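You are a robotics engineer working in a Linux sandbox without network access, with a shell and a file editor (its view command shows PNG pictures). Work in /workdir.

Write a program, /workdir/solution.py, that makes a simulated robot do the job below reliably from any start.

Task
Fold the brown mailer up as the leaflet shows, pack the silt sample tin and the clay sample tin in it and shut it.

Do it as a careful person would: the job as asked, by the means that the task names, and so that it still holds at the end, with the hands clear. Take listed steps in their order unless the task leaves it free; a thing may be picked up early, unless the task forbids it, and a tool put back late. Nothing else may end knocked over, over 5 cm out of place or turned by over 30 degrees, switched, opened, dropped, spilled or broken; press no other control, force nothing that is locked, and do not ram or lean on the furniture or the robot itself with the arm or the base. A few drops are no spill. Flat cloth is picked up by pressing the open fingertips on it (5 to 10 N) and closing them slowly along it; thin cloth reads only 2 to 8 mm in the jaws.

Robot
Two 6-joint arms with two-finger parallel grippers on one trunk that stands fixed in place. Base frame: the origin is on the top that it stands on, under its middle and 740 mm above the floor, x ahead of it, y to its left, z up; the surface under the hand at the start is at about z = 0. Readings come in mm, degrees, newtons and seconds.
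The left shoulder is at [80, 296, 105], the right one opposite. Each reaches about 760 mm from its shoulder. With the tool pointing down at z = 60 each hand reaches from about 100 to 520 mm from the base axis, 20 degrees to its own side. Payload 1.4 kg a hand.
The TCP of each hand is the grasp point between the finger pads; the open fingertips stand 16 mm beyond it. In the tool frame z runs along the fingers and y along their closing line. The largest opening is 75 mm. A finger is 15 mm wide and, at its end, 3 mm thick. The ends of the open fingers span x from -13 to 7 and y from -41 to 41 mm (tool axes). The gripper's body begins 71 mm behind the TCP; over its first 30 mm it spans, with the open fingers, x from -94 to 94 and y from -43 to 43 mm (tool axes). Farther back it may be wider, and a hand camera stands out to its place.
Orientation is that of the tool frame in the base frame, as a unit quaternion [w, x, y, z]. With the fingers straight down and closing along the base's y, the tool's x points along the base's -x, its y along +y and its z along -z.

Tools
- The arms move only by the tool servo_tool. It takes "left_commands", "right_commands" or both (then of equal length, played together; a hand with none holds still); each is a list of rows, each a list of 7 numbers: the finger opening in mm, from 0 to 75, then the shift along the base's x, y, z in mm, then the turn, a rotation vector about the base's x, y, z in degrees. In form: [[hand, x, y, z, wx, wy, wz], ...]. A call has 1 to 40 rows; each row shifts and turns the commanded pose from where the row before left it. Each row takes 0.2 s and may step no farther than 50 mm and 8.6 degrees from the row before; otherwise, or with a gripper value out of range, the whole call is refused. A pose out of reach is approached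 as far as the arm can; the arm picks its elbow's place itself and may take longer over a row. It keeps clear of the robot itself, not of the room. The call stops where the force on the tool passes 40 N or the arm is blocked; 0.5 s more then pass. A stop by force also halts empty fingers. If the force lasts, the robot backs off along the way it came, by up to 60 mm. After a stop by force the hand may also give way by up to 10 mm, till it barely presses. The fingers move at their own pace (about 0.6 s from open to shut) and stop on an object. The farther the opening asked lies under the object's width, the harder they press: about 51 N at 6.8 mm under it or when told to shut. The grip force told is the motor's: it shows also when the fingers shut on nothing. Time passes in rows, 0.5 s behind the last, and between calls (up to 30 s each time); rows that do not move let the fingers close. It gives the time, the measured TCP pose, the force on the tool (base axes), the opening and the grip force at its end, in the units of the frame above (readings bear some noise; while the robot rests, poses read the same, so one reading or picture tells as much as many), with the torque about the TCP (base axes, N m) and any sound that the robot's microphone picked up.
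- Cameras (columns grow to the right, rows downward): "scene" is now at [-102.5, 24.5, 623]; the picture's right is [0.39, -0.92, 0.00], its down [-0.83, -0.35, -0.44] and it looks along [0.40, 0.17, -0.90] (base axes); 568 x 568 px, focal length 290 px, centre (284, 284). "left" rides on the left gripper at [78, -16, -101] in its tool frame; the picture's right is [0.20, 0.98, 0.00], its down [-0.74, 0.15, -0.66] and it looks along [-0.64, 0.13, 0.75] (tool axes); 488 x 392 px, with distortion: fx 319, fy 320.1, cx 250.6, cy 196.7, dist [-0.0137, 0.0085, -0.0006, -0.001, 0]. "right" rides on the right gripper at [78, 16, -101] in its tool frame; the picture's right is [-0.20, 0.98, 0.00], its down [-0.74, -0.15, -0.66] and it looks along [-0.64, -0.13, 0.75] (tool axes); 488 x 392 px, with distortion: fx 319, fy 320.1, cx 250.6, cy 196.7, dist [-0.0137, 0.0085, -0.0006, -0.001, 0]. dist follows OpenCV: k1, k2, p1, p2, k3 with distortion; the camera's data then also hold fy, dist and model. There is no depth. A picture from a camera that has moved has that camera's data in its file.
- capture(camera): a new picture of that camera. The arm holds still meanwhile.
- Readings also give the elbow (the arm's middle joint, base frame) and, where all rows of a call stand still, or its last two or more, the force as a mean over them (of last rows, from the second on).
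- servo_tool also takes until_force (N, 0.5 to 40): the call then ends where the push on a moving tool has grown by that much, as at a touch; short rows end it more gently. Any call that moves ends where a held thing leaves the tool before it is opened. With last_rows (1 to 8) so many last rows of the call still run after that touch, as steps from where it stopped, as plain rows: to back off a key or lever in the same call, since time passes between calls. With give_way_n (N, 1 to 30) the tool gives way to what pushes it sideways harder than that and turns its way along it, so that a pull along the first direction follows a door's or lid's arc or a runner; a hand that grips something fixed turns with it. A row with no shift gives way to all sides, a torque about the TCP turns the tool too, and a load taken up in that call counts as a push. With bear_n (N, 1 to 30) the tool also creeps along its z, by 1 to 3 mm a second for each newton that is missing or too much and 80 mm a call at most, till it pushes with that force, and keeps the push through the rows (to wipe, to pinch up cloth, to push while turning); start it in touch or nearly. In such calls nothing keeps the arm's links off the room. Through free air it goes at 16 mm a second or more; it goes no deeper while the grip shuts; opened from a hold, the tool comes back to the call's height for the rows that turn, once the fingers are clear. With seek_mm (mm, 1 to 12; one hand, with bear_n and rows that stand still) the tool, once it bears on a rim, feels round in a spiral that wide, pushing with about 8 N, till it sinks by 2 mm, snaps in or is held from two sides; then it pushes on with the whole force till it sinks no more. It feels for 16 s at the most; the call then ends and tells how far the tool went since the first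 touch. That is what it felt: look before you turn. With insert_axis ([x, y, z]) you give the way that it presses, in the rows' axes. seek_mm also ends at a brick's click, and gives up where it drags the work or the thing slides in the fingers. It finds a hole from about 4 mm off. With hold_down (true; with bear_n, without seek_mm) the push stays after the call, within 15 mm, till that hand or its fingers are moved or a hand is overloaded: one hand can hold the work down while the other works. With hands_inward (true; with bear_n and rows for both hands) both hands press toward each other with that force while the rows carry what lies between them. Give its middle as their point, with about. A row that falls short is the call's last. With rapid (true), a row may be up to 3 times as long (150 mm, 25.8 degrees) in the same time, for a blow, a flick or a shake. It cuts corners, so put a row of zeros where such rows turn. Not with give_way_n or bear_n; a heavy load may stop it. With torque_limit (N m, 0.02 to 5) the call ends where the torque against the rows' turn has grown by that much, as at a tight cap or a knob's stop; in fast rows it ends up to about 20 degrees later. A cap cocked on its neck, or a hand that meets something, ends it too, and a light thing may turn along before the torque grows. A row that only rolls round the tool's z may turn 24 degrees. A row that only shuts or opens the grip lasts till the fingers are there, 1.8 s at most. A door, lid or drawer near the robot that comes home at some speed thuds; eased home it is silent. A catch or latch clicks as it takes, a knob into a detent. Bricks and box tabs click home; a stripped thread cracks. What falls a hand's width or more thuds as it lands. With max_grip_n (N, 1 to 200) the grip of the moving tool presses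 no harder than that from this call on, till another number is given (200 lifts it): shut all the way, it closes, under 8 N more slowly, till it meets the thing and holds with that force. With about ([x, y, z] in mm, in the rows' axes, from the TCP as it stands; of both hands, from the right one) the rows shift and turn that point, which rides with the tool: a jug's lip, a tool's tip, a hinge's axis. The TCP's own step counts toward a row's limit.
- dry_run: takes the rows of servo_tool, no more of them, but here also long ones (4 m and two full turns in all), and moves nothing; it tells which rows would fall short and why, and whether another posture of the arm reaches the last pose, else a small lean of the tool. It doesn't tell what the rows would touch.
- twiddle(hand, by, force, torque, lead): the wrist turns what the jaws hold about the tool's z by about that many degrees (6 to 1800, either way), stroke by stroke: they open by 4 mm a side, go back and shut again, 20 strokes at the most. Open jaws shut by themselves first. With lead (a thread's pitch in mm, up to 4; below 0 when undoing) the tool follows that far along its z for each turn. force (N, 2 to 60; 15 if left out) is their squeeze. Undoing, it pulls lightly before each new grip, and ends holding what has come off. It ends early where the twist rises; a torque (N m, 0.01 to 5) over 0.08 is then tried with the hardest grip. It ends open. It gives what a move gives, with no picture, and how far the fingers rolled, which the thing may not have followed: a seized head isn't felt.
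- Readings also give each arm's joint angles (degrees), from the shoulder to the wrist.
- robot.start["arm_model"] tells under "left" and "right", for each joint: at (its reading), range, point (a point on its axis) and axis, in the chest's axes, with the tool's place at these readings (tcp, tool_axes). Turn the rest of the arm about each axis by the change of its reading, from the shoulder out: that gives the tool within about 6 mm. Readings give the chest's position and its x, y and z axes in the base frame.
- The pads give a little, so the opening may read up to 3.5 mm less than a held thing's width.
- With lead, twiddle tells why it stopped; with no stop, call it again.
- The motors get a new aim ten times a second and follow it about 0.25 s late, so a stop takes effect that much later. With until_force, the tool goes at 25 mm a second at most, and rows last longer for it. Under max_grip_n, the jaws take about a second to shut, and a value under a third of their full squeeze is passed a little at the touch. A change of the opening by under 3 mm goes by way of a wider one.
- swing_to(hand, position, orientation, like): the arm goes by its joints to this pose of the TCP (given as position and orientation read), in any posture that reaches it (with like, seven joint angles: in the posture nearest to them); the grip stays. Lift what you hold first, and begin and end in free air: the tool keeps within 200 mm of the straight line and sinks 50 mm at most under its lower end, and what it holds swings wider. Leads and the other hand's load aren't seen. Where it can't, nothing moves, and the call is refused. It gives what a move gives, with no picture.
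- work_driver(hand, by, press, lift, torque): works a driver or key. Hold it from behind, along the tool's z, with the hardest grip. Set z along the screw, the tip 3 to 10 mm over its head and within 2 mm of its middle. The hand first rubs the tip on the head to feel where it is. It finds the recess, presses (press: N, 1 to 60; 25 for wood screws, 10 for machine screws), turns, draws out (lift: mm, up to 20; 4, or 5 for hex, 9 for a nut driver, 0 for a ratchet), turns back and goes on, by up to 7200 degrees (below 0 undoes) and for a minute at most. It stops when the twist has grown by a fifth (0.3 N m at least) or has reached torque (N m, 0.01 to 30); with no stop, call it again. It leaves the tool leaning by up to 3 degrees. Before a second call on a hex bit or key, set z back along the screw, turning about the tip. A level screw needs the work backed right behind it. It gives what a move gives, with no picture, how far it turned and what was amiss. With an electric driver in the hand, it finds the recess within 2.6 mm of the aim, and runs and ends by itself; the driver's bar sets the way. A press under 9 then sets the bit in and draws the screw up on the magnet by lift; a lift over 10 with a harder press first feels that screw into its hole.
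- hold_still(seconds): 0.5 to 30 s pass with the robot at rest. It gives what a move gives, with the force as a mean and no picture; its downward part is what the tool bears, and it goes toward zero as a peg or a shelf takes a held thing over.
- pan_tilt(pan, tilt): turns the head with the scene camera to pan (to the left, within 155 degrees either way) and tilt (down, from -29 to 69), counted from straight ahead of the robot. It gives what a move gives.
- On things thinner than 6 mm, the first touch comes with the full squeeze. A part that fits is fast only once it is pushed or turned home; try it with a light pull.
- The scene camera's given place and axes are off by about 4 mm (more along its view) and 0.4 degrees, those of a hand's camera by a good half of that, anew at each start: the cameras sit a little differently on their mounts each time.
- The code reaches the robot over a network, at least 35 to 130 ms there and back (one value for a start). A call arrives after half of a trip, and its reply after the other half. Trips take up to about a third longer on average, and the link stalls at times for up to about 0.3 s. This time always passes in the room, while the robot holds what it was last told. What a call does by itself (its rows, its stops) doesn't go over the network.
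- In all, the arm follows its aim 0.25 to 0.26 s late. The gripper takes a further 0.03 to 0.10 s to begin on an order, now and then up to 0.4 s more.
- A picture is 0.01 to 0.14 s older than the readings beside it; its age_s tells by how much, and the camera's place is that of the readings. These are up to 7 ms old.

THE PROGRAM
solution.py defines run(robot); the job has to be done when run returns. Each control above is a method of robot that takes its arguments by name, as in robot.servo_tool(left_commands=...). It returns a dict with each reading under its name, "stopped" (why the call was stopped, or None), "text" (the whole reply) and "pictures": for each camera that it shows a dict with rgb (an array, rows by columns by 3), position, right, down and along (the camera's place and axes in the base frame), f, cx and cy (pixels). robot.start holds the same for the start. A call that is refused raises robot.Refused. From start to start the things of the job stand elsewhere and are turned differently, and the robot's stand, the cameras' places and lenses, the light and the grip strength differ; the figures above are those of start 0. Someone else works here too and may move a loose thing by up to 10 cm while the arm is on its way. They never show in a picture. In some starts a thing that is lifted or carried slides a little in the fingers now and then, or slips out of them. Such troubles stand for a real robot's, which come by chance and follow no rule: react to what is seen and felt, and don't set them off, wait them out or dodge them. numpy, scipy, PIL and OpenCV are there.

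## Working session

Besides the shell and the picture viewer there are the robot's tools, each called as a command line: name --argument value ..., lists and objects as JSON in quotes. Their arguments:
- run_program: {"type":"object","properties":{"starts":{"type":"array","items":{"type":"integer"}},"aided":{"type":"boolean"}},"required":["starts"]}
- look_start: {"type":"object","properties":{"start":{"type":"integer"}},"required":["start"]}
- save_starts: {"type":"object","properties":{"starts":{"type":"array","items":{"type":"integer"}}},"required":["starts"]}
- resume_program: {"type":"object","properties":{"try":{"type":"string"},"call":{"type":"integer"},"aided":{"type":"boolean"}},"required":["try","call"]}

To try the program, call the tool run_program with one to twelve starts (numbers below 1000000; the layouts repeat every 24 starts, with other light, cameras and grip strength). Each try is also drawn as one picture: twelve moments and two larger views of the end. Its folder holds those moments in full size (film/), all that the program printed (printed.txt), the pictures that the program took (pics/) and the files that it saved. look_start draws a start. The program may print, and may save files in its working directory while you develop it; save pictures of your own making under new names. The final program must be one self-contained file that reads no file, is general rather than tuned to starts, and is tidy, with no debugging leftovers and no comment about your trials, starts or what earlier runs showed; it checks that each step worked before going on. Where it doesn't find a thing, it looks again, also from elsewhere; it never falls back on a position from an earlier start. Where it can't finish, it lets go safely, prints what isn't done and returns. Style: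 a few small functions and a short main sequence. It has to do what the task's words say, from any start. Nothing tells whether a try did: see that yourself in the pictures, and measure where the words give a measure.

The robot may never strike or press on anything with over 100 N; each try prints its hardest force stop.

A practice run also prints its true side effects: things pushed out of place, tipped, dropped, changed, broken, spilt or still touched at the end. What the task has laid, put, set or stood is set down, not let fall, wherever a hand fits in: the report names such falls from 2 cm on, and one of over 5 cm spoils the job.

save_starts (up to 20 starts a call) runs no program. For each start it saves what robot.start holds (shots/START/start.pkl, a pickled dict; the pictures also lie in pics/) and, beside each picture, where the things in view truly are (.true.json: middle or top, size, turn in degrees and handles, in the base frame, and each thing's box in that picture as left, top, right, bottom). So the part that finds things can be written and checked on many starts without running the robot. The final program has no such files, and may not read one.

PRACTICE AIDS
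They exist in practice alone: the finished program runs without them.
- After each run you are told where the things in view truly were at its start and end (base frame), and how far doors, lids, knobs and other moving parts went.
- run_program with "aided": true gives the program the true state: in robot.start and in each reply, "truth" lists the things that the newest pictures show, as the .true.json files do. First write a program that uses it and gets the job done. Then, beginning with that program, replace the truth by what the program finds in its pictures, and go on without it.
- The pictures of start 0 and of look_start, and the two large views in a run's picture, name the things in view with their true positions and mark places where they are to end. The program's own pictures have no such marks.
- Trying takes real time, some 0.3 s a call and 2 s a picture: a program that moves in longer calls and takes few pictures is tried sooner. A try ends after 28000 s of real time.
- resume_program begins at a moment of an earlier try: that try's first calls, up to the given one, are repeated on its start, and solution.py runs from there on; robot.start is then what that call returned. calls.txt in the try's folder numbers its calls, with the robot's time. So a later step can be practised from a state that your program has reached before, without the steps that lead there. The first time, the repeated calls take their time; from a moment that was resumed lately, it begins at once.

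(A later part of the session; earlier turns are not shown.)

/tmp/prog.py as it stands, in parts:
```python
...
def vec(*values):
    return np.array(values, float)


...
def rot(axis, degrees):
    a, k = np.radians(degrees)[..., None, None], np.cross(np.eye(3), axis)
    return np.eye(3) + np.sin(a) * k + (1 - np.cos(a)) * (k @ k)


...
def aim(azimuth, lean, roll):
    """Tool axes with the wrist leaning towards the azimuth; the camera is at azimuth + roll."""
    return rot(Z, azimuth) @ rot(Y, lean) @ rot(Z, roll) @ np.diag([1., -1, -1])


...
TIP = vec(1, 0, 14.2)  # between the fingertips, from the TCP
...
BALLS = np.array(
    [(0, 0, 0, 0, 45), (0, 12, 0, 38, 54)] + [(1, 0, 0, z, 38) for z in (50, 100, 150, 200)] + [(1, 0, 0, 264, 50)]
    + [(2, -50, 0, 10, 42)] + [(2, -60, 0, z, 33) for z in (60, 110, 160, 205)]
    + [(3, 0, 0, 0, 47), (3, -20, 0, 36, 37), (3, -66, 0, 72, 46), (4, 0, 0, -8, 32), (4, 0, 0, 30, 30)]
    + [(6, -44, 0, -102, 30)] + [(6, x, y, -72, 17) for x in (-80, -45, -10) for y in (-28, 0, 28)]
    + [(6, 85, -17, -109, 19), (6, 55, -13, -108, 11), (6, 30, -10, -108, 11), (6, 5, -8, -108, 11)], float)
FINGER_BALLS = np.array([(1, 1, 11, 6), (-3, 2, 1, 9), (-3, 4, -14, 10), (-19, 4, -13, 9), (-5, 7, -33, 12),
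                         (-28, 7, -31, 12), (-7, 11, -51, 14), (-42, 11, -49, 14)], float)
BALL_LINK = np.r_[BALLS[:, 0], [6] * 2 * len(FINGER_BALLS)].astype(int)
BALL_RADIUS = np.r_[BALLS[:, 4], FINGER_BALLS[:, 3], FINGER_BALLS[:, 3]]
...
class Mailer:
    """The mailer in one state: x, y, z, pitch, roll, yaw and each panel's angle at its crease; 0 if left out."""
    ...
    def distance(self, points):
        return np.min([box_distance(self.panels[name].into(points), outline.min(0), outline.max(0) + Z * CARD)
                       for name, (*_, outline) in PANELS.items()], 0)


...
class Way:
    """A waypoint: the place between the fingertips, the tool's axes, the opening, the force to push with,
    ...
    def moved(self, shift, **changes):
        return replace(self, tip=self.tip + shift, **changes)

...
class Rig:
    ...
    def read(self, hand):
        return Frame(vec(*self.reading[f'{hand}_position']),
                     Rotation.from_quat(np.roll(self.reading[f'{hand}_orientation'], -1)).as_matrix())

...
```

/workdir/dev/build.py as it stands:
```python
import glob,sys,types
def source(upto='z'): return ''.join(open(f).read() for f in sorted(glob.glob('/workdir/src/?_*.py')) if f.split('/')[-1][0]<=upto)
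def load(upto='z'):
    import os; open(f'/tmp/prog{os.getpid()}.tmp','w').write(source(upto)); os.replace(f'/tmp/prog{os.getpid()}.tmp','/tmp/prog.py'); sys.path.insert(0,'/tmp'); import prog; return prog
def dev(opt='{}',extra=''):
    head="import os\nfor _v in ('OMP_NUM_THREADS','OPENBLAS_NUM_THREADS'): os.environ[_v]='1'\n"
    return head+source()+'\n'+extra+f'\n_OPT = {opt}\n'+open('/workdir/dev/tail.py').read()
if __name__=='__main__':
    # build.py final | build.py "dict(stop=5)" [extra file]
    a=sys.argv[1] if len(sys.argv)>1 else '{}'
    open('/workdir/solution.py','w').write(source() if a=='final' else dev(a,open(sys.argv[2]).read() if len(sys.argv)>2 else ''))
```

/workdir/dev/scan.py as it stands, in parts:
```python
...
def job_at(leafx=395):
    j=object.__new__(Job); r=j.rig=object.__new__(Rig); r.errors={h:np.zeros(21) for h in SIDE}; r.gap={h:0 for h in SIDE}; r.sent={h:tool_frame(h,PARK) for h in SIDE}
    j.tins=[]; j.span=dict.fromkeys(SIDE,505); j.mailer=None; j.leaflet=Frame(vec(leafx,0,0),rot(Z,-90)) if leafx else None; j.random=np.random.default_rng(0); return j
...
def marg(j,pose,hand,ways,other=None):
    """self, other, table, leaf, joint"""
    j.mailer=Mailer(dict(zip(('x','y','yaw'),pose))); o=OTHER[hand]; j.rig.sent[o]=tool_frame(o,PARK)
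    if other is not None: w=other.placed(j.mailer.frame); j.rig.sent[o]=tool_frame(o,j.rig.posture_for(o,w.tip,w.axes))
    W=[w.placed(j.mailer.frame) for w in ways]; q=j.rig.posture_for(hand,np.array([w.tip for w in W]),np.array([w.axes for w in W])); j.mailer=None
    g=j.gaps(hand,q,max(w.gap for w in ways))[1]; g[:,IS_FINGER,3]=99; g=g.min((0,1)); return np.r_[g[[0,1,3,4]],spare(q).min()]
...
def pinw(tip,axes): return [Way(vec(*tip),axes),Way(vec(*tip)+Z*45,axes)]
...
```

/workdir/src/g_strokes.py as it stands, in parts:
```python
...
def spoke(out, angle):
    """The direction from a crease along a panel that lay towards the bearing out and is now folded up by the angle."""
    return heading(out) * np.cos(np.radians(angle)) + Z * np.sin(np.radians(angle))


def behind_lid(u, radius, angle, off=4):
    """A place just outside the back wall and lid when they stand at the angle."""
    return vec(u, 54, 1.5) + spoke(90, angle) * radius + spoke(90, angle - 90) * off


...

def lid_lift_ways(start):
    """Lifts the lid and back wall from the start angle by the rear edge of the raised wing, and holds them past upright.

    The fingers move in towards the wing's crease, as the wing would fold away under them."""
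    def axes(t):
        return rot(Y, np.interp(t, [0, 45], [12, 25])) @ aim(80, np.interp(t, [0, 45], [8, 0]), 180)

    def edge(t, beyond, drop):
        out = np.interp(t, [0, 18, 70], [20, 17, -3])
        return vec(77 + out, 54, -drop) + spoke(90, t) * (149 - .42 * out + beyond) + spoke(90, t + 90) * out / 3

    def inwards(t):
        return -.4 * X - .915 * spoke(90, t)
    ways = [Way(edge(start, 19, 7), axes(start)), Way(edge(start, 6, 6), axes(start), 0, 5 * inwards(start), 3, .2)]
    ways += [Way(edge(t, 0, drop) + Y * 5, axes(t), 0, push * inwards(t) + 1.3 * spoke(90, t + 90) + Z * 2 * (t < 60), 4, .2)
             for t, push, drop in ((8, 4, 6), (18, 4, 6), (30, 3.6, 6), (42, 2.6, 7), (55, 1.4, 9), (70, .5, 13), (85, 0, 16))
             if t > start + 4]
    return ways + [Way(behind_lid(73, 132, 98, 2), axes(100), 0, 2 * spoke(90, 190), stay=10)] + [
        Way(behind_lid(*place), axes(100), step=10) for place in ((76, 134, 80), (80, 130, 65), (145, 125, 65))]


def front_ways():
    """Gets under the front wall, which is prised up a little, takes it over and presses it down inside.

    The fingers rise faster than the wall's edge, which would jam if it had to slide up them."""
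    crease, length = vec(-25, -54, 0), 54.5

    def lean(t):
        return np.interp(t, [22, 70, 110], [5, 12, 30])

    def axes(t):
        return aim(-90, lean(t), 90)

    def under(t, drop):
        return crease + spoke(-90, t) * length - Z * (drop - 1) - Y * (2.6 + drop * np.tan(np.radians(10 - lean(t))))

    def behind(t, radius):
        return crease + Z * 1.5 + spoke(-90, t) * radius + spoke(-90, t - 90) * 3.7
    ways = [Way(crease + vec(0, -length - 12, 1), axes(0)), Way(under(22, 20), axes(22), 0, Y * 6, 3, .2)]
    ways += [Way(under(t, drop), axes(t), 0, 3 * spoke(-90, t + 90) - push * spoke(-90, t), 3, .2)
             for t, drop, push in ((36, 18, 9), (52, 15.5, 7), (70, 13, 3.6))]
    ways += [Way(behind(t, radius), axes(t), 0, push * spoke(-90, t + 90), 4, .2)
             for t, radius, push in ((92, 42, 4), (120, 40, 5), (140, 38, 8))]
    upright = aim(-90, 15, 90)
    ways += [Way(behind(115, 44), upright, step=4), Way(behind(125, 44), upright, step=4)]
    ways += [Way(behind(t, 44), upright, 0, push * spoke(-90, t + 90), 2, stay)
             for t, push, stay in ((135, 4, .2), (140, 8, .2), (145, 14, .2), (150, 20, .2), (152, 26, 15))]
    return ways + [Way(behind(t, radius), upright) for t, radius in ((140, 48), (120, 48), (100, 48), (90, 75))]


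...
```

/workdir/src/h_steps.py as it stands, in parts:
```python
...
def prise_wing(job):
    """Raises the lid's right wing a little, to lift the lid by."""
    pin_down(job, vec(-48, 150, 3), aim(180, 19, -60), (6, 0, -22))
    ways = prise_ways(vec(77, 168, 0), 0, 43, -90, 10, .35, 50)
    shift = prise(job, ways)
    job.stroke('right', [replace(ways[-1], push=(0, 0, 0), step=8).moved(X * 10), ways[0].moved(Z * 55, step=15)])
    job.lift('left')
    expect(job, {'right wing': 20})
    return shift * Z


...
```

```bash
cd /workdir/dev; grep " way " ../runs/085_start48/trace.txt | cut -c1-150
```

```text
241     way [ 97.  213.6   9.6] r [ 97.5 214.5   9.8] F[ 0.4 -0.3 -1.4] g0.0 rwi=17 @104,3,-97
242     way [ 97.  213.6  -0.4] r [ 97.5 214.4   1.3] F[-2.  -0.2 -6.6] g0.0 rwi=17 @104,3,-97
243     way [ 97.  200.6   0.6] r [ 95.1 200.7   2.2] F[-2.  -8.  -4.2] g0.0 rwi=17 @103,3,-97
244     way [ 95.7 197.9  19.7] r [ 95.1 200.   18.6] F[-0.9 -3.6  1.6] g0.0 back=4 lid=4 rwi=18 @103,3,-97
245     way [ 94.  192.2  43.1] r [ 94.4 194.3  41.3] F[-1.3 -5.4 -0.2] g0.0 back=9 lid=8 rwi=23 @103,3,-97
246     way [ 89.4 181.5  69.4] r [ 92.3 183.4  66.8] F[-2.2 -5.5  0.3] g0.0 back=16 lid=13 rwi=34 @103,3,-97
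247     way [ 84.8 165.6  92.4] r [ 89.9 169.4  88.7] F[-3.4 -4.7 -1.2] g0.0 back=25 lid=14 rwi=43 @104,3,-97
248     way [ 79.8 143.  112.5] r [ 84.4 145.2 109.5] F[-3.4 -3.6 -0.6] g0.0 back=36 lid=13 rwi=65 @104,3,-97
249     way [ 74.  111.3 127.8] r [ 77.6 109.5 126.1] F[ 0.7 -0.9 -0.4] g0.0 back=12 rwi=40 @104,3,-97
250     way [ 74.   73.1 133.5] r [ 73.7  70.6 134.3] F[ 0.6 -1.4  0.4] g0.0 back=12 rwi=40 @104,3,-97
252     way [ 73.   37.6 132.4] r [ 75.4  34.1 132.7] F[ 0.8 -1.3  0.2] g0.0 back=12 rwi=40 @104,3,-97
253     way [ 76.   81.2 132.7] r [ 77.4  80.7 131.4] F[-1.   1.4  1.4] g0.0 back=12 rwi=40 @104,3,-97
254     way [ 80.  112.6 117.5] r [ 81.7 112.  117.4] F[-1.1  0.7  0.6] g0.0 back=12 rwi=40 @104,3,-97
255     way [145.  110.5 113. ] r [145.7 112.5 112.9] F[ 1.5 -1.1 -0.7] g0.0 back=12 rwi=40 @104,3,-97
```

```bash
cd /workdir/dev; cat > /tmp/e.py <<'E'
s=open('/workdir/src/g_strokes.py').read(); a=s.index('def lid_lift_ways'); b=s.index('def front_ways')
s=s[:a]+'''def lid_lift_ways():
    """Lifts the lid and back wall by the rear edge of the raised wing, and holds them past upright."""
    def axes(t):
        return rot(Y, np.interp(t, [0, 45], [12, 25])) @ aim(80, np.interp(t, [0, 45], [8, 0]), 180)

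    def edge(t, radius, drop):
        return vec(98, 54, -drop) + spoke(90, t) * radius + spoke(90, t + 90) * 7

    def inwards(t):
        return -.3 * X - .95 * spoke(90, t)
    ways = [Way(edge(0, 159, 7) + Z * z, axes(0), step=step) for z, step in ((45, 15), (10, 15), (0, 6))]
    ways += [Way(edge(0, 146, 6), axes(0), 0, 5 * inwards(0), 3, .2)]
    ways += [Way(edge(t, 140, drop) + Y * 5, axes(t), 0, push * inwards(t) + 1.3 * spoke(90, t + 90) + Z * 2 * (t < 60), 4, .2)
             for t, push, drop in ((8, 4, 6), (18, 4, 6), (30, 3.6, 6), (42, 2.4, 6), (55, 1.2, 7), (70, 0, 11), (85, 0, 18))]
    return ways + [Way(behind_lid(93, 118, 100, 2), axes(100), 0, 2 * spoke(90, 190), stay=10)] + [
        Way(behind_lid(*place), axes(100), step=10) for place in ((98, 122, 80), (98, 125, 65), (145, 125, 65))]


def lid_scoop_ways(start, first=(0, 60, 90), last=(0, 45, 90)):
    """Reaches in from the side under the lid, which is raised to the start angle, and holds it past upright."""
    def at(t, u=60, push=2.2, **more):
        axes = aim(*(np.interp(t, [10, 97], ends) for ends in zip(first, last)))
        tip = behind_lid(u, 116, t, np.interp(t, [40, 97], [14, 4]))
        return Way(np.maximum(tip, (0, 0, 5)), axes, 0, push * spoke(90, t + 90), **more)
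    beside = at(start - 7, 140, 0, step=12)
    return [beside.moved(Z * 40), beside, at(start - 7, push=0), *(at(t) for t in np.linspace(start, 97, 7)[:-1]),
            at(97, stay=10), at(75, push=0, step=10), at(42, push=0, step=10), at(42, 145, 0, step=12)]


'''+s[b:]
open('/workdir/src/g_strokes.py','w').write(s)
E
python3 /tmp/e.py; cat > s13.py <<'E'
from scan import *
from scipy.optimize import differential_evolution
j=job_at(); p2=pinw((-48,12,3),aim(230,23,-35))
def card(ways,T):
    o=[]
    for w,t in zip(ways,T):
        m=Mailer({'back':t,'right wing':35}); f=FINGER_BALLS[:,:3]; loc=np.r_[BALLS[BALLS[:,0]==6,1:4],f,f*[1,-1,1]]*[1,-1,1]; r=BALL_RADIUS[BALL_LINK==6]; c=w.tip+(loc-TIP)@w.axes.T
        d=m.distance(c)-r; n=len(d)-16; o.append([d[:n].min(),min(d[n+4:n+8].min(),d[n+12:].min())])
    return np.array(o)
def rep(x,v=False):
    w=lid_scoop_ways(10,x[:3],x[3:]); c=card(w,[10,10,10,*np.linspace(10,97,7),75,45,45])
    m=np.min([marg(j,np.add((95,5,-94),d),'right',w,p2[0]) for d in ((10,-16,-6),(10,16,6),(-10,-16,6),(-10,-16,-6),(-10,16,6))],0)
    if v: print(np.round(x),m,c.min(0),c[:,1])
    return -min(m[0]-12,m[1]-20,2*(m[2]-6),m[3]-10,2*(m[4]-6),(c[:,0].min()-8),2*(c[2:,1].min()+4),(x[1]-52))
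import sys
lo=int(sys.argv[1])
r=differential_evolution(rep,[(-30,40),(45,70),(lo,lo+180),(-30,40),(25,60),(lo,lo+180)],popsize=7,maxiter=28,seed=1,polish=False); print(r.fun); rep(r.x,True)
E
export OMP_NUM_THREADS=1 OPENBLAS_NUM_THREADS=1; (timeout 550 python3 s13.py 0 > /tmp/a.txt &); timeout 550 python3 s13.py -180; sleep 8; cat /tmp/a.txt
```

```text
10.783014065574747
[ -12.   51.  -79.   35.   58. -130.] [ 3. 44. 23. 45. 13.] [ 0. -9.] [56. 47. -8. -9. -9. -9. -1.  8. 17. 24. 13. -1. 59.]
14.504443457772211
[-19.  46.   4.  26.  47.  25.] [ 9. 24. 10. 99. 10.] [ -7. -11.] [ 51.  26.  -4.  -2.  -4. -10. -11. -10. -11.  -4.  -8. -11.  33.]
```

```bash
cd /workdir/dev; cat > s14.py <<'E'
from scan import *
j=job_at(); p2=pinw((-48,12,3),aim(230,23,-35))
def card(w,t):
    m=Mailer({'back':t,'right wing':40}); f=FINGER_BALLS[:,:3]; loc=np.r_[BALLS[BALLS[:,0]==6,1:4],f,f*[1,-1,1]]*[1,-1,1]; r=BALL_RADIUS[BALL_LINK==6]; c=w.tip+(loc-TIP)@w.axes.T
    d=m.distance(c)-r; n=len(d)-16; return np.array([d[:n].min(),min(d[n+4:n+8].min(),d[n+12:].min())])
D=((10,-16,-6),(10,16,6),(-10,-16,6),(-10,-16,-6),(-10,16,6))
for name,ks,T in (('start',[0,1,2,3],[12,12,12,12]),('end',[9,10],[97,75])):
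  res=[]
  for az in range(-30,61,15):
    for lean in (35,45,55,62):
        for roll in range(-180,180,30):
            w=lid_scoop_ways(12,(az,lean,roll),(az,lean,roll)); w=[w[k] for k in ks]
            m=marg(j,(95,5,-94),'right',w,p2[0])
            if m[0]<10 or m[4]<8 or m[2]<3: continue
            m=np.min([marg(j,np.add((95,5,-94),d),'right',w,p2[0]) for d in D],0); c=np.min([card(a,t) for a,t in zip(w,T)],0)
            res.append((round(min(m[0]-8,m[1]-15,2*(m[2]-5),m[3]-10,2*(m[4]-5),c[0]-8,2*(c[1]+3))),az,lean,roll,m,c))
  print(name)
  for lean in (35,45,55,62):
    for r in sorted([r for r in res if r[2]==lean],key=lambda r:-r[0])[:4]: print(*r)
E
export OMP_NUM_THREADS=1 OPENBLAS_NUM_THREADS=1; timeout 550 python3 s14.py
```

```text
start
8 -30 35 30 [ 19.  56.  40. 100.  15.] [16.  3.]
5 45 35 -30 [ 34. 111.  50.  18.  15.] [14. -1.]
2 60 35 -30 [ 31. 105.  50.  12.   6.] [15. -1.]
1 -15 35 30 [33. 58. 40. 99. 16.] [ 9. -1.]
-4 -30 45 30 [ 18.  55.  16. 100.   7.] [ 4. -4.]
-11 -15 45 30 [29. 65. 16. 99.  9.] [ 0. -8.]
-13 -15 45 0 [12. 94. 14. 99. 13.] [ 1. -9.]
-13 15 45 0 [ 40. 103.  14.  53.  26.] [ -2. -10.]
-17 -15 55 -30 [ -8. 126.   4.  82.   9.] [  0. -11.]
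-19 -15 55 -60 [-11. 129.  22.  55.   9.] [  1. -12.]
-21 0 55 -90 [  4. 129.  15.  21.  19.] [  3. -14.]
-22 -15 55 -90 [ 7. 99. 15. 47.  6.] [  3. -14.]
-16 0 62 -90 [ -2. 140.   4.  19.  15.] [  1. -11.]
-18 -15 62 -90 [ -3. 109.   4.  43.   1.] [  4. -12.]
-19 -15 62 -60 [-11. 137.  12.  53.   3.] [  5. -12.]
-20 0 62 -60 [-10. 155.  12.  28.  15.] [  4. -13.]
end
17 45 35 -180 [40. 38. 99. 91. 16.] [25.  6.]
14 45 35 -150 [39. 39. 99. 84. 16.] [22.  9.]
12 30 35 -150 [ 39.  33.  88. 108.  25.] [20.  6.]
8 15 35 -150 [ 31.  27.  48. 142.  13.] [17.  1.]
23 30 45 -150 [40. 43. 96. 84. 26.] [31. 12.]
19 45 45 -180 [40. 43. 98. 62. 14.] [34. 12.]
19 45 45 -150 [39. 43. 96. 55. 14.] [33. 15.]
14 15 45 -150 [ 29.  44.  54. 123.  17.] [22.  7.]
29 30 55 -150 [41. 44. 75. 60. 26.] [43. 17.]
23 15 55 -120 [ 31.  44.  74. 102.  21.] [31. 10.]
23 30 55 -180 [35. 44. 78. 72. 17.] [32. 14.]
22 30 55 -120 [41. 44. 91. 60. 27.] [30. 14.]
29 30 62 -150 [41. 44. 61. 44. 23.] [47. 20.]
29 30 62 -120 [41. 44. 78. 44. 25.] [39. 18.]
23 15 62 -90 [ 31.  44.  75. 101.  19.] [32. 10.]
22 30 62 -90 [41. 44. 99. 56. 25.] [30. 14.]
```

```bash
cd /workdir; wc -l src/*.py; cat src/g_strokes.py
```

```text
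  205 src/a_geometry.py
  105 src/b_things.py
  260 src/c_vision.py
  213 src/d_rig.py
  202 src/e_room.py
  392 src/f_blank.py
  226 src/g_strokes.py
  318 src/h_steps.py
 1921 total
# ---------------------------------------------------------------- strokes, for the right hand in the mailer's frame

def spoke(out, angle):
    """The direction from a crease along a panel that lay towards the bearing out and is now folded up by the angle."""
    return heading(out) * np.cos(np.radians(angle)) + Z * np.sin(np.radians(angle))


def behind_lid(u, radius, angle, off=4):
    """A place just outside the back wall and lid when they stand at the angle."""
    return vec(u, 54, 1.5) + spoke(90, angle) * radius + spoke(90, angle - 90) * off


def prise_ways(crease, out, length, roll, squeeze, tilt, end):
    """From the table the fingertips press into a panel's edge and rise, so that friction takes the edge along."""
    def at(angle, sink, push):
        return Way(crease + spoke(out, angle) * length + heading(out) * 2.5 - Z * sink, aim(out, 1 - tilt * angle, roll),
                   0, push, 2, .2)
    return [at(0, 0, (0, 0, 0)).moved(heading(out) * 7), at(0, 2, -squeeze * heading(out))] + [
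        at(t, .5, 3 * spoke(out, t + 90) - squeeze * spoke(out, t)) for t in (8, 14, *range(20, end + 1, 5))]


def lid_lift_ways():
    """Lifts the lid and back wall by the rear edge of the raised wing, and holds them past upright."""
    def axes(t):
        return rot(Y, np.interp(t, [0, 45], [12, 25])) @ aim(80, np.interp(t, [0, 45], [8, 0]), 180)

    def edge(t, radius, drop):
        return vec(98, 54, -drop) + spoke(90, t) * radius + spoke(90, t + 90) * 7

    def inwards(t):
        return -.3 * X - .95 * spoke(90, t)
    ways = [Way(edge(0, 159, 7) + Z * z, axes(0), step=step) for z, step in ((45, 15), (10, 15), (0, 6))]
    ways += [Way(edge(0, 146, 6), axes(0), 0, 5 * inwards(0), 3, .2)]
    ways += [Way(edge(t, 140, drop) + Y * 5, axes(t), 0, push * inwards(t) + 1.3 * spoke(90, t + 90) + Z * 2 * (t < 60), 4, .2)
             for t, push, drop in ((8, 4, 6), (18, 4, 6), (30, 3.6, 6), (42, 2.4, 6), (55, 1.2, 7), (70, 0, 11), (85, 0, 18))]
    return ways + [Way(behind_lid(93, 118, 100, 2), axes(100), 0, 2 * spoke(90, 190), stay=10)] + [
        Way(behind_lid(*place), axes(100), step=10) for place in ((98, 122, 80), (98, 125, 65), (145, 125, 65))]


def lid_scoop_ways(start, first=(0, 60, 90), last=(0, 45, 90)):
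    """Reaches in from the side under the lid, which is raised to the start angle, and holds it past upright."""
    def at(t, u=60, push=2.2, **more):
        axes = aim(*(np.interp(t, [10, 97], ends) for ends in zip(first, last)))
        tip = behind_lid(u, 116, t, np.interp(t, [40, 97], [14, 4]))
        return Way(np.maximum(tip, (0, 0, 5)), axes, 0, push * spoke(90, t + 90), **more)
    beside = at(start - 7, 140, 0, step=12)
    return [beside.moved(Z * 40), beside, at(start - 7, push=0), *(at(t) for t in np.linspace(start, 97, 7)[:-1]),
            at(97, stay=10), at(75, push=0, step=10), at(42, push=0, step=10), at(42, 145, 0, step=12)]


def front_ways():
    """Gets under the front wall, which is prised up a little, takes it over and presses it down inside.

    The fingers rise faster than the wall's edge, which would jam if it had to slide up them."""
    crease, length = vec(-25, -54, 0), 54.5

    def lean(t):
        return np.interp(t, [22, 70, 110], [5, 12, 30])

    def axes(t):
        return aim(-90, lean(t), 90)

    def under(t, drop):
        return crease + spoke(-90, t) * length - Z * (drop - 1) - Y * (2.6 + drop * np.tan(np.radians(10 - lean(t))))

    def behind(t, radius):
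        return crease + Z * 1.5 + spoke(-90, t) * radius + spoke(-90, t - 90) * 3.7
    ways = [Way(crease + vec(0, -length - 12, 1), axes(0)), Way(under(22, 20), axes(22), 0, Y * 6, 3, .2)]
    ways += [Way(under(t, drop), axes(t), 0, 3 * spoke(-90, t + 90) - push * spoke(-90, t), 3, .2)
             for t, drop, push in ((36, 18, 9), (52, 15.5, 7), (70, 13, 3.6))]
    ways += [Way(behind(t, radius), axes(t), 0, push * spoke(-90, t + 90), 4, .2)
             for t, radius, push in ((92, 42, 4), (120, 40, 5), (140, 38, 8))]
    upright = aim(-90, 15, 90)
    ways += [Way(behind(115, 44), upright, step=4), Way(behind(125, 44), upright, step=4)]
    ways += [Way(behind(t, 44), upright, 0, push * spoke(-90, t + 90), 2, stay)
             for t, push, stay in ((135, 4, .2), (140, 8, .2), (145, 14, .2), (150, 20, .2), (152, 26, 15))]
    return ways + [Way(behind(t, radius), upright) for t, radius in ((140, 48), (120, 48), (100, 48), (90, 75))]


def back_ways(start):
    """Takes the lid from the start angle far over the base, so that the back wall springs back to upright."""
    def axes(t):
        return rot(Y, np.interp(t, [90, 130], [25, 18])) @ aim(85, np.interp(t, [46, 100], [3, 5]), 180)

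    def under(t, off):
        return behind_lid(76, 148, t, 0) + vec(0, off, -14)
    ways = [Way(under(start, 25) + (45, 0, 20), axes(0)), Way(under(start, 20), axes(0), step=12)]
    ways += [Way(under(t, 5), axes(t), 0, push * spoke(90, t + 90)) for t, push in ((start, 0), (65, 1.5), (85, 2.5))
             if t >= start]
    ways += [Way(behind_lid(u, radius, t), axes(t), 0, push * spoke(90, t + 90))
             for t, radius, u, push in ((100, 126, 71, 2.5), (120, 100, 61, 3), (128, 70, 56, 3), (131, 46, 56, 4))]
    ways += [Way(behind_lid(56, 46, 148), axes(148), 0, 9 * spoke(90, 238), 2, 12)]
    ways += [Way(behind_lid(u, radius, t, 5), axes(t), step=8)
             for t, radius, u in ((135, 50, 56), (122, 100, 66), (102, 126, 76), (78, 135, 79))]
    return ways + [Way(behind_lid(145, 135, 78), axes(72), step=15)]


def upright_ways(start):
    """Pushes the flap from behind till the back wall, which leans outwards at the start angle, is upright."""
    axes = aim(-10, 45, 10)
    first, last = (Way(behind_lid(50, 185, t), axes, step=15) for t in (start - 11, 80))
    return [first.moved((45, 0, 45)), first, Way(behind_lid(50, 185, 93), axes, step=9, stay=1.4), last,
            last.moved((110, 0, 20), step=25)]


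def ear_ways(wall, angles, height, first, last, stay):
    """Pushes an ear through the angles; the hand turns from the first (azimuth, lean, roll) to the last."""
    def at(t, off=4.5, push=0, **more):
        ear = Mailer({wall: 87, f'right {wall} ear': t}).panels[f'right {wall} ear']
        axes = aim(*(np.interp(t, [angles[0], angles[-1]], ends) for ends in zip(first, last)))
        return Way(ear.out(vec(119, (54 + height) * (1 if wall == 'back' else -1), 1.5 - off)), axes, 0, ear.R @ Z * push,
                   **more)
    beside, rest = at(angles[0], 15, step=10), angles[-1] * .57
    return [beside.moved(beside.axes[:, 2] * -48), beside,
            *(at(t, push=2, step=5) for t in angles[:-1]), at(angles[-1], push=3, step=5, stay=stay),
            at((angles[-1] + rest) / 2, step=8), at(rest - 14, step=8), at(rest - 14, step=15).moved((25, 0, 30))]


BACK_EAR_OVER = ear_ways('back', (-46, -23, 0, 25, 50, 72, 95), 22, (50, 20, -90), (-2, 53, -107), 1.4)
BACK_EAR_HOME = ear_ways('back', (44, 66, 90, 113, 136, 158), 25, (-5, 50, 38), (-25, 39, 82), 10)
FRONT_EAR_HOME = ear_ways('front', (-50, -26, -2, 23, 48, 73, 98, 123, 147), 29, (-45, 36, 162), (-2, 31, -36), 10)


def pinched_turn(path, stay_at, stay):
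    """Pinches a panel at the first of the path's places and axes, takes it along the path and lets it go."""
    ways = [Way(*place, stay=stay * (k == stay_at)) for k, place in enumerate(path)]
    first, last = ways[0], ways[-1]
    return [first.moved(first.axes[:, 2] * -58, gap=44), replace(first, gap=44, step=12), replace(first, stay=.8),
            *ways[1:], replace(last, gap=24, stay=.4), last.moved(last.axes[:, 2] * -58, gap=24, step=12)]


def wing_back_ways():
    """Flattens the wing that was prised up, as it would be in the side wall's way."""
    return pinched_turn([(vec(77, 54, 118) + heading(-t) * 20, aim(-t, 45, 0)) for t in (22, 3, -16, -35, -19, -3)], 3, 5)


def flap_ways():
    def at(t):
        return vec(54, 54, 56.4) + rot(X, -t / 10.8) @ Z * 104.7 + rot(X, t) @ Z * 24, rot(X, t) @ aim(0, 90, 0)
    return pinched_turn([at(t) for t in (*np.linspace(0, 108, 6), 65)], 5, 7)


def wing_ways():
    """One finger sweeps the wing round to the inside of the lid; then the jaws shut on both."""
    axes = aim(0, 80, 0)

    def sweep(u, v, gap, push=(0, 0), **more):
        return Way(vec(u, v + gap / 2 + 1.5, 106), axes, gap, (*push, 0), **more)

    def squeeze(u, gap, **more):
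        return Way(vec(u, 56 - gap / 2, 106), axes, gap, **more)
    return [sweep(150, 84, 54).moved(Z * 15), sweep(106, 84, 54, step=12),
            *(sweep(*place) for place in ((108, 50, 54, (0, -1.5)), (108, 34, 54, (0, -2.5)), (101, 21, 54, (-1, -2)),
                                          (89, 15, 54, (-2, -1)), (74, 19, 54, (-2, 0)), (63, 25, 42, (-2, 1)),
                                          (56, 30, 33, (-1, 1)))),
            squeeze(51, 24, push=-X, stay=.4), squeeze(49, 12, stay=8), squeeze(70, 36, step=8),
            squeeze(125, 44, step=8).moved(Z * 15)]


def front_grip(u, lean):
    """The jaws shut on the upright front wall."""
    return Way(vec(u, -54, 28), aim(0, lean, 0))


def tumble_ways(grip):
    """Rolls the mailer, held by the front wall, onto its side wall and back, which breaks that crease."""
    crease = vec(88.3, 0, 0)
    return [Way(crease + rot(Y, t) @ (grip.tip - crease), rot(Y, t) @ grip.axes, 0, -5 * Z, 8, 5 * (t == 62))
            for t in (*np.linspace(0, 62, 10)[1:], *np.linspace(62, 0, 8)[1:])]


def lifting(u, z, side, lean, gap, push, step=6):
    """The inner finger is at u and z; the tool leans to the side and to the front."""
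    axes = rot(Y, side) @ aim(-90, lean, 0)
    return Way(vec(u, -6, z) + axes[:, 1] * np.sign(axes[0, 1]) * gap / 2, axes, gap, vec(*push), step)


def astride(u, v, z, gap, push=0, step=4, stay=0):
    return Way(vec(u, v, z), aim(-90, 38, 0), gap, -push * Z, step, stay)


# The inner finger lifts the side wall and bends its lining over; from the top if the lining is bent already.
SIDE_UP = [lifting(*place) for place in (
    (215, 50, 30, 15, 0, (0, 0, 0)), (195, 28, 30, 15, 0, (0, 0, 0), 12), (170, 36, 30, 15, 0, (0, 0, 0)),
    (152, 55, 30, 26.5, 0, (-1, 0, 0)), (130, 68, 30, 38, 0, (-2, 0, 0)), (110, 76, 22.5, 38, 14, (-2, 0, 0)),
    (92, 82, 15, 38, 28, (-2, 0, 0)), (74, 82, 7.5, 38, 42, (-2, 0, 0)), (63, 72, 0, 38, 42, (-2, 0, -1)))]
SIDE_UP_AGAIN = [lifting(*place) for place in (
    (125, 95, 30, 38, 56, (0, 0, 0)), (88, 62, 30, 38, 56, (0, 0, 0), 10), (70, 62, 22, 38, 42, (-1, 0, 0)),
    (63, 56, 8, 38, 38, (-1, 0, -1)))]
# The jaws straddle the side wall, fold its lining down inside and close in on both.
LINING_DOWN = [astride(84, -6, 52, 42, 3, stay=.4), astride(82, -6, 36, 42, 3), astride(78, 0, 22, 40, 1),
               astride(76, 0, 11, 38, stay=.4), astride(78, 0, 11, 27, step=10, stay=.8), astride(80, 0, 14, 21, step=10, stay=.8)]
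SIDE_LEAVE = [astride(84, 0, 14, 30, stay=.8), astride(84, -26, 75, 30, step=12)]


def tab_ways(gap):
    """The jaws shut to the gap and draw the lining down, so that its tabs go into their slots."""
    return [astride(82, -2, 17, 15, step=10, stay=.8), astride(84, -4, 23, 12.5, step=10), astride(84, -4, 23, gap, stay=.8),
            astride(84, 3, 9, gap, step=2, stay=.4)]


def shut_ways():
    """One finger lies on the lid and the other keeps the flap folded under until it is behind the front wall."""
    def down(angle):
        return rot(X, angle) @ -Z

    def ridge(lid):
        return vec(0, 54, 56.4) - 104.7 * down(lid)

    def axes(tilt, lid):
        return rot(X, tilt) @ aim(0, np.interp(lid, [20, 73], [40, 8]), 0)

    def fork(lid, flap, tilt, gap=None, push=2.5):
        pad = ridge(lid) + 26 * down(lid + flap - 180) + 1.5 * down(lid + flap - 270)
        gap = gap or (1.5 - (pad - ridge(lid)) @ down(lid + 90)) / (down(tilt + 90) @ down(lid + 90))
        return Way(pad + down(tilt + 90) * gap / 2, axes(tilt, lid), gap, -push * Z)

    def press(lid, tilt, gap, push, stay=0):
        return Way(ridge(lid) + 24 * down(lid) + 1.5 * down(lid + 90) - down(tilt + 90) * gap / 2, axes(tilt, lid), gap,
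                   -push * down(lid + 90), stay=stay)
    return [Way(vec(10, 54, 205), axes(0, 0), 50), fork(0, 66, 0, 50, 0), fork(8, 90, 0, 45, 3), fork(15, 112, 0, 36, 4),
            fork(22, 130, 0), fork(35, 135, 10), fork(50, 135, 25), fork(62, 135, 35), replace(fork(73, 135, 42), stay=.6),
            press(73, 38, 45, 2), press(76, 28, 60, 2, .6), press(83, 20, 60, 3), press(90, 15, 60, 8, 10),
            press(90, 15, 60, 0).moved(Z * 8), press(90, 15, 60, 0).moved(Z * 70, step=12)]
```

```bash
cd /workdir; cat src/h_steps.py
```

```text
# ---------------------------------------------------------------- the steps

def expect(job, angles):
    job.mailer = job.mailer.but(angles)


def check(job, panel, least, angles):
    """Looks which of the angles the panel is at, and makes sure that it is folded far enough."""
    job.look(**{panel: angles})
    if job.mailer[panel] < least:
        raise Trouble(f'the {panel} panel does not stay folded')


def play_stroke(job, hand, ways):
    job.approach(hand, ways[0])
    job.stroke(hand, ways[1:])


def pin_down(job, tip, axes, push):
    """The left hand presses the blank on the table."""
    pin = Way(tip, axes, 0, push).of('left')
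    job.approach('left', pin.moved(Z * 45, push=(0, 0, 0)))
    job.rig.pin('left', *job.placed('left', [pin]))


def prise(job, ways):
    """Gives the shift with which the fingertips met the table."""
    job.approach('right', ways[0].moved(Z * 45))
    shift = job.rig.land('right', *job.placed('right', ways[:1]))
    job.stroke('right', ways[1:], shift)
    return shift


def prise_wing(job):
    """Raises the lid's right wing a little, to lift the lid by."""
    pin_down(job, vec(-48, 150, 3), aim(180, 19, -60), (6, 0, -22))
    ways = prise_ways(vec(77, 168, 0), 0, 43, -90, 10, .35, 50)
    shift = prise(job, ways)
    job.stroke('right', [replace(ways[-1], push=(0, 0, 0), step=8).moved(X * 10), ways[0].moved(Z * 55, step=15)])
    job.lift('left')
    expect(job, {'right wing': 20})
    return shift * Z


def lift_lid(job):
    """Brings the back wall halfway up, with the lid."""
    if job.mailer['right wing']:
        job.look(**{'back': range(0, 80, 4), 'right wing': range(0, 61, 6)})
    if job.mailer['back'] < 8:
        expect(job, {'back': 0})
        lay_blank(job, leeway=1.7)
    shift = 0 if job.mailer['back'] or job.mailer['right wing'] > 12 else prise_wing(job)
    pin_down(job, vec(-48, 12, 3), aim(230, 23, -35), (2, 2.5, -19))
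    ways = lid_lift_ways(job.mailer['back'])
    job.approach('right', ways[0].moved(Z * 45))
    job.stroke('right', [ways[0].moved(Z * 10, step=15), *ways], shift)
    job.lift('left')
    job.park('right')
    expect(job, {'back': 45, 'right wing': 22})
    check(job, 'back', 33, range(0, 80, 4))


def slide_forward(job, goal=(225, -25, -89)):
    """Makes room in front of the blank. Of each hand one finger pushes the back wall's foot and the other keeps
    the base from tipping."""
    push = Way(vec(74, 29, 7), aim(20, 27, 0), 56)
    clear = push.moved(Y * -11, step=12)
    for _ in range(3):
        if job.mailer['x'] > goal[0] - 12:
            return
        for hand in SIDE:
            job.approach(hand, clear.moved(Z * 40))
        for hand in SIDE:
            job.stroke(hand, [clear, push])
        poses = np.linspace(job.mailer.pose, goal, int(norm(job.mailer.misses(goal)) / 7) + 2)
        job.rig.play({hand: [(job.rig.command(hand, push.of(hand).placed(job.mailer.at(pose).frame)), push.gap)
                             for pose in poses] for hand in SIDE})
        job.mailer = job.mailer.at(goal).but({'back': 43})
        for hand in SIDE:
            job.stroke(hand, [clear, clear.moved((0, -4, 40), step=15)])
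        job.park('right')
        job.look()
    raise Trouble('the blank does not slide forward')


def raise_front(job):
    slide_forward(job)
    pin_down(job, vec(-41, 28, 3), aim(135, 25, 60), (0, -5, -24))
    ways = prise_ways(vec(-25, -54, 0), -90, 54.5, 90, 17, .15, 40)
    while job.mailer['front'] < 20:
        shift = prise(job, ways)
        job.stroke('right', [replace(ways[-1], push=(0, 0, 0), step=8).moved((0, -16, 8)), ways[0].moved((0, -4, 35))])
        expect(job, {'front': job.mailer['front'] + 11})
    job.look()
    expect(job, {'front': 19})
    job.stroke('right', front_ways(), shift * Z)
    job.lift('left', 75)
    job.park(*SIDE)
    expect(job, {'front': 91, 'left front ear': -33, 'right front ear': -33})
    job.look(front=range(0, 111, 10))
    if job.mailer['front'] < 70:
        expect(job, {'front': 19, 'left front ear': 0, 'right front ear': 0})
        raise Trouble('the front wall does not come up')


def take_hold(job, hand, u, lean):
    """Grips the front wall."""
    grip = front_grip(u, lean)
    for _ in range(3):
        off = 6 if job.mailer['back'] > 70 else 0
        above = grip.moved((22 * np.tan(np.radians(lean)), -off, 55), gap=56)
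        job.approach(hand, above)
        job.stroke(hand, [grip.moved(-off * Y, gap=56, step=12), grip.moved(-Y, stay=1)])
        if 1 < job.rig.opening(hand) < 7:
            return grip
        job.let_go(hand, 56)
        job.park(hand)
    raise Trouble('the front wall is not felt in the fingers')


def carry(job, hand, grip, goal, push):
    """Slides the gripped mailer to the goal (x, y, yaw) and holds it down there."""
    job.mailer = job.mailer.at(goal)
    job.stroke(hand, [grip.moved(Z * 2, step=12), replace(grip, push=-push * Z)])
    job.look()


def pose_for(hand, x, y, yaw):
    return (x, y, yaw) if hand == 'right' else (x, -y, -180 - yaw)


def release(job, holder):
    job.park(OTHER[holder])
    job.let_go(holder)
    job.park(holder)


def raise_back(job):
    carry(job, 'right', take_hold(job, 'right', 25, 0), (162, 10, -90), 5)
    release(job, 'right')
    job.look(back=range(30, 101, 5))
    pin_down(job, vec(-155, 10, 3), aim(180, 20, 90), (0, 2, -24))
    play_stroke(job, 'right', back_ways(min(job.mailer['back'], 80)))
    job.lift('left', 75)
    job.park(*SIDE)
    expect(job, {'back': 90, 'left back ear': -18, 'right back ear': -18})
    check(job, 'back', 80, range(30, 111, 5))


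def straighten(job, hand):
    """Makes sure that the back wall is upright."""
    for _ in range(3):
        job.look(back=range(56, 101, 4))
        if job.mailer['back'] > 83:
            return
        play_stroke(job, hand, upright_ways(job.mailer['back']))
        expect(job, {'back': 88})
    raise Trouble('the back wall does not stay upright')


def fold_ears(job, hand):
    holder, back, front = OTHER[hand], f'{hand} back ear', f'{hand} front ear'
    carry(job, holder, take_hold(job, holder, 40, 30), pose_for(hand, 182, 28, -92), 12)
    for ear, ways, angles in ((back, BACK_EAR_OVER, {back: 50}), (back, BACK_EAR_HOME, {back: 92, 'back': 74}),
                              (front, FRONT_EAR_HOME, {front: 90})):
        if job.mailer[ear] < angles[ear]:
            play_stroke(job, hand, ways)
            expect(job, angles)
    straighten(job, hand)
    if job.mailer[f'{hand} wing'] > 10:
        play_stroke(job, hand, wing_back_ways())
        expect(job, {f'{hand} wing': -3})
    release(job, holder)
    for ear in (back, front):
        check(job, ear, 80, range(-45, 51, 12))


def is_locked(job, hand):
    """Whether both tabs of this side have been heard to click home."""
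    return job.rig.clicks >= job.clicks_before.setdefault(hand, job.rig.clicks) + 2


def roll_side_in(job, hand):
    holder, wall, rim, lining = OTHER[hand], f'{hand} wall', f'{hand} rim', f'{hand} lining'
    if job.mailer[wall] < 25 or not job.mailer.is_near(pose_for(hand, 215, 0, -62), (25, 25, 8)):
        grip = take_hold(job, hand, 25, 0)
        carry(job, hand, grip, pose_for(hand, 225, 0, -62), 5)
        if job.mailer[wall] < 25:
            job.stroke(hand, tumble_ways(grip))
            expect(job, {wall: 32})
        job.let_go(hand)
    ways = SIDE_UP_AGAIN if job.mailer[lining] else SIDE_UP
    job.approach(hand, ways[0])
    job.stroke(holder, [replace(take_hold(job, holder, 40, 30), push=-15 * Z)])
    play_stroke(job, hand, ways)
    expect(job, {wall: 52, rim: 55, lining: 63})
    job.stroke(hand, LINING_DOWN)
    for gap in (9, 8.2, 7.4, 6.6, 5.5):
        if not is_locked(job, hand):
            *ready, draw = tab_ways(gap)
            job.stroke(hand, ready)
            job.stroke(hand, [draw], until_force=28)
    job.rig.follow(hand, [job.rig.here(hand).moved(Z * 3, gap=0, stay=1)])
    job.stroke(hand, SIDE_LEAVE)
    if not is_locked(job, hand):
        raise Trouble(f'the {hand} side wall is not heard to lock')
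    release(job, holder)


def lock_side(job, hand):
    try:
        if not is_locked(job, hand):
            roll_side_in(job, hand)
    finally:
        if is_locked(job, hand):
            expect(job, {f'{hand} wall': 90, f'{hand} rim': 81, f'{hand} lining': 99})


def put_in(job, hand, u):
    """Sets the held tin down in the mailer at u."""
    entry = Way(vec(190, -10, 78), aim(0, 0, 0))
    down = Way(vec(-SIDE[hand] * u, -3, GRIP_HEIGHT + CARD), entry.axes)
    job.approach(hand, entry)
    if holds_tin(job, hand):
        job.stroke(hand, [down.moved(Z * 69, step=20)])
        set_down(job, hand, *job.placed(hand, [down]), 56)
        job.stroke(hand, [replace(entry, gap=56, step=25)])
    job.park(hand)


def loose_tins(job):
    return [foot for foot in job.tins if (np.abs(job.mailer.frame.into(foot)) > (70, 40, FAR)).any()]


def pack_tins(job):
    for _ in range(16):
        job.tins = loose_tins(job)
        job.look()
        search_tins(job, job.mailer.frame.p)
        loose = loose_tins(job)
        if not loose:
            job.tins = []
            return job.park(*SIDE)
        taking = job.best_of([option for hand in SIDE for option in grip_options(hand, loose[0])])
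        first = job.mailer.frame.into(min(job.tins, key=lambda foot: norm(foot - job.mailer.frame.p)))[0]
        if not taking:
            move_aside(job, loose[0])
        elif pick_up(job, *taking):
            put_in(job, taking[0], 28 * SIDE[taking[0]] if len(loose) == 2 else first - 56 * np.sign(first))
    raise Trouble('a sample tin does not stay in the fingers')


def fold_lid(job, hand):
    holder = OTHER[hand]
    carry(job, holder, take_hold(job, holder, 40, 30), pose_for(hand, 215, 45, -86), 12)
    for panel, ways, angle in (('flap', flap_ways(), 66), (f'{hand} wing', wing_ways(), 96)):
        if job.mailer[panel] < 45:
            play_stroke(job, hand, ways)
            expect(job, {panel: angle})
    release(job, holder)
    check(job, 'flap', 45, (0, 12))
    check(job, f'{hand} wing', 45, (0, 15, 30))


def shut_lid(job):
    play_stroke(job, 'right', shut_ways())
    expect(job, {'lid': 90, 'flap': 90})
    job.park('right')
    check(job, 'lid', 85, range(0, 91, 10))


STEPS = (('finding the blank', survey), ('learning the arms', learn_errors), ('moving the tins aside', clear_table),
         ('laying the blank ready', lay_blank), ('learning the arms there', learn_errors),
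         ('lifting the lid', lift_lid), ('raising the front wall', raise_front), ('raising the back wall', raise_back),
         ('folding the right ears', fold_ears, 'right'), ('folding the left ears', fold_ears, 'left'),
         ('locking the right side', lock_side, 'right'), ('locking the left side', lock_side, 'left'),
         ('packing the tins', pack_tins),
         ('folding the flap and right wing', fold_lid, 'right'), ('folding the left wing', fold_lid, 'left'),
         ('shutting the lid', shut_lid))


def withdraw(job):
    """Sets down or lets go whatever the hands are at, parks them and looks where the mailer has got to."""
    for hand in SIDE:
        with suppress(Trouble, job.rig.robot.Refused):
            if holds_tin(job, hand):
                here = job.rig.here(hand)
                job.rig.follow(hand, [here.moved(Z * (GRIP_HEIGHT - here.tip[2]))], until_force=10)
            if job.rig.here(hand).tip[2] < 170:
                job.let_go(hand, max(40, job.rig.gap[hand]))
    for hand in (*SIDE, *SIDE):
        with suppress(Trouble, job.rig.robot.Refused):
            job.park(hand)
    if job.mailer:
        with suppress(Trouble):
            job.look()


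def persist(job, step, *arguments, tries=5):
    """Does a step, beginning it afresh when it goes wrong."""
    for left in reversed(range(tries)):
        try:
            return step(job, *arguments)
        except (Trouble, job.rig.robot.Refused) as trouble:
            withdraw(job)
            if not left:
                raise Trouble(trouble) from None


def run(robot):
    job = Job(robot)
    for number, (_, *step) in enumerate(STEPS):
        try:
            persist(job, *step)
        except Trouble as trouble:
            print(f'Stopped because {trouble}. Not done:', ', '.join(name for name, *_ in STEPS[number:]))
            return
    print('The mailer is folded, packed and shut.')
```

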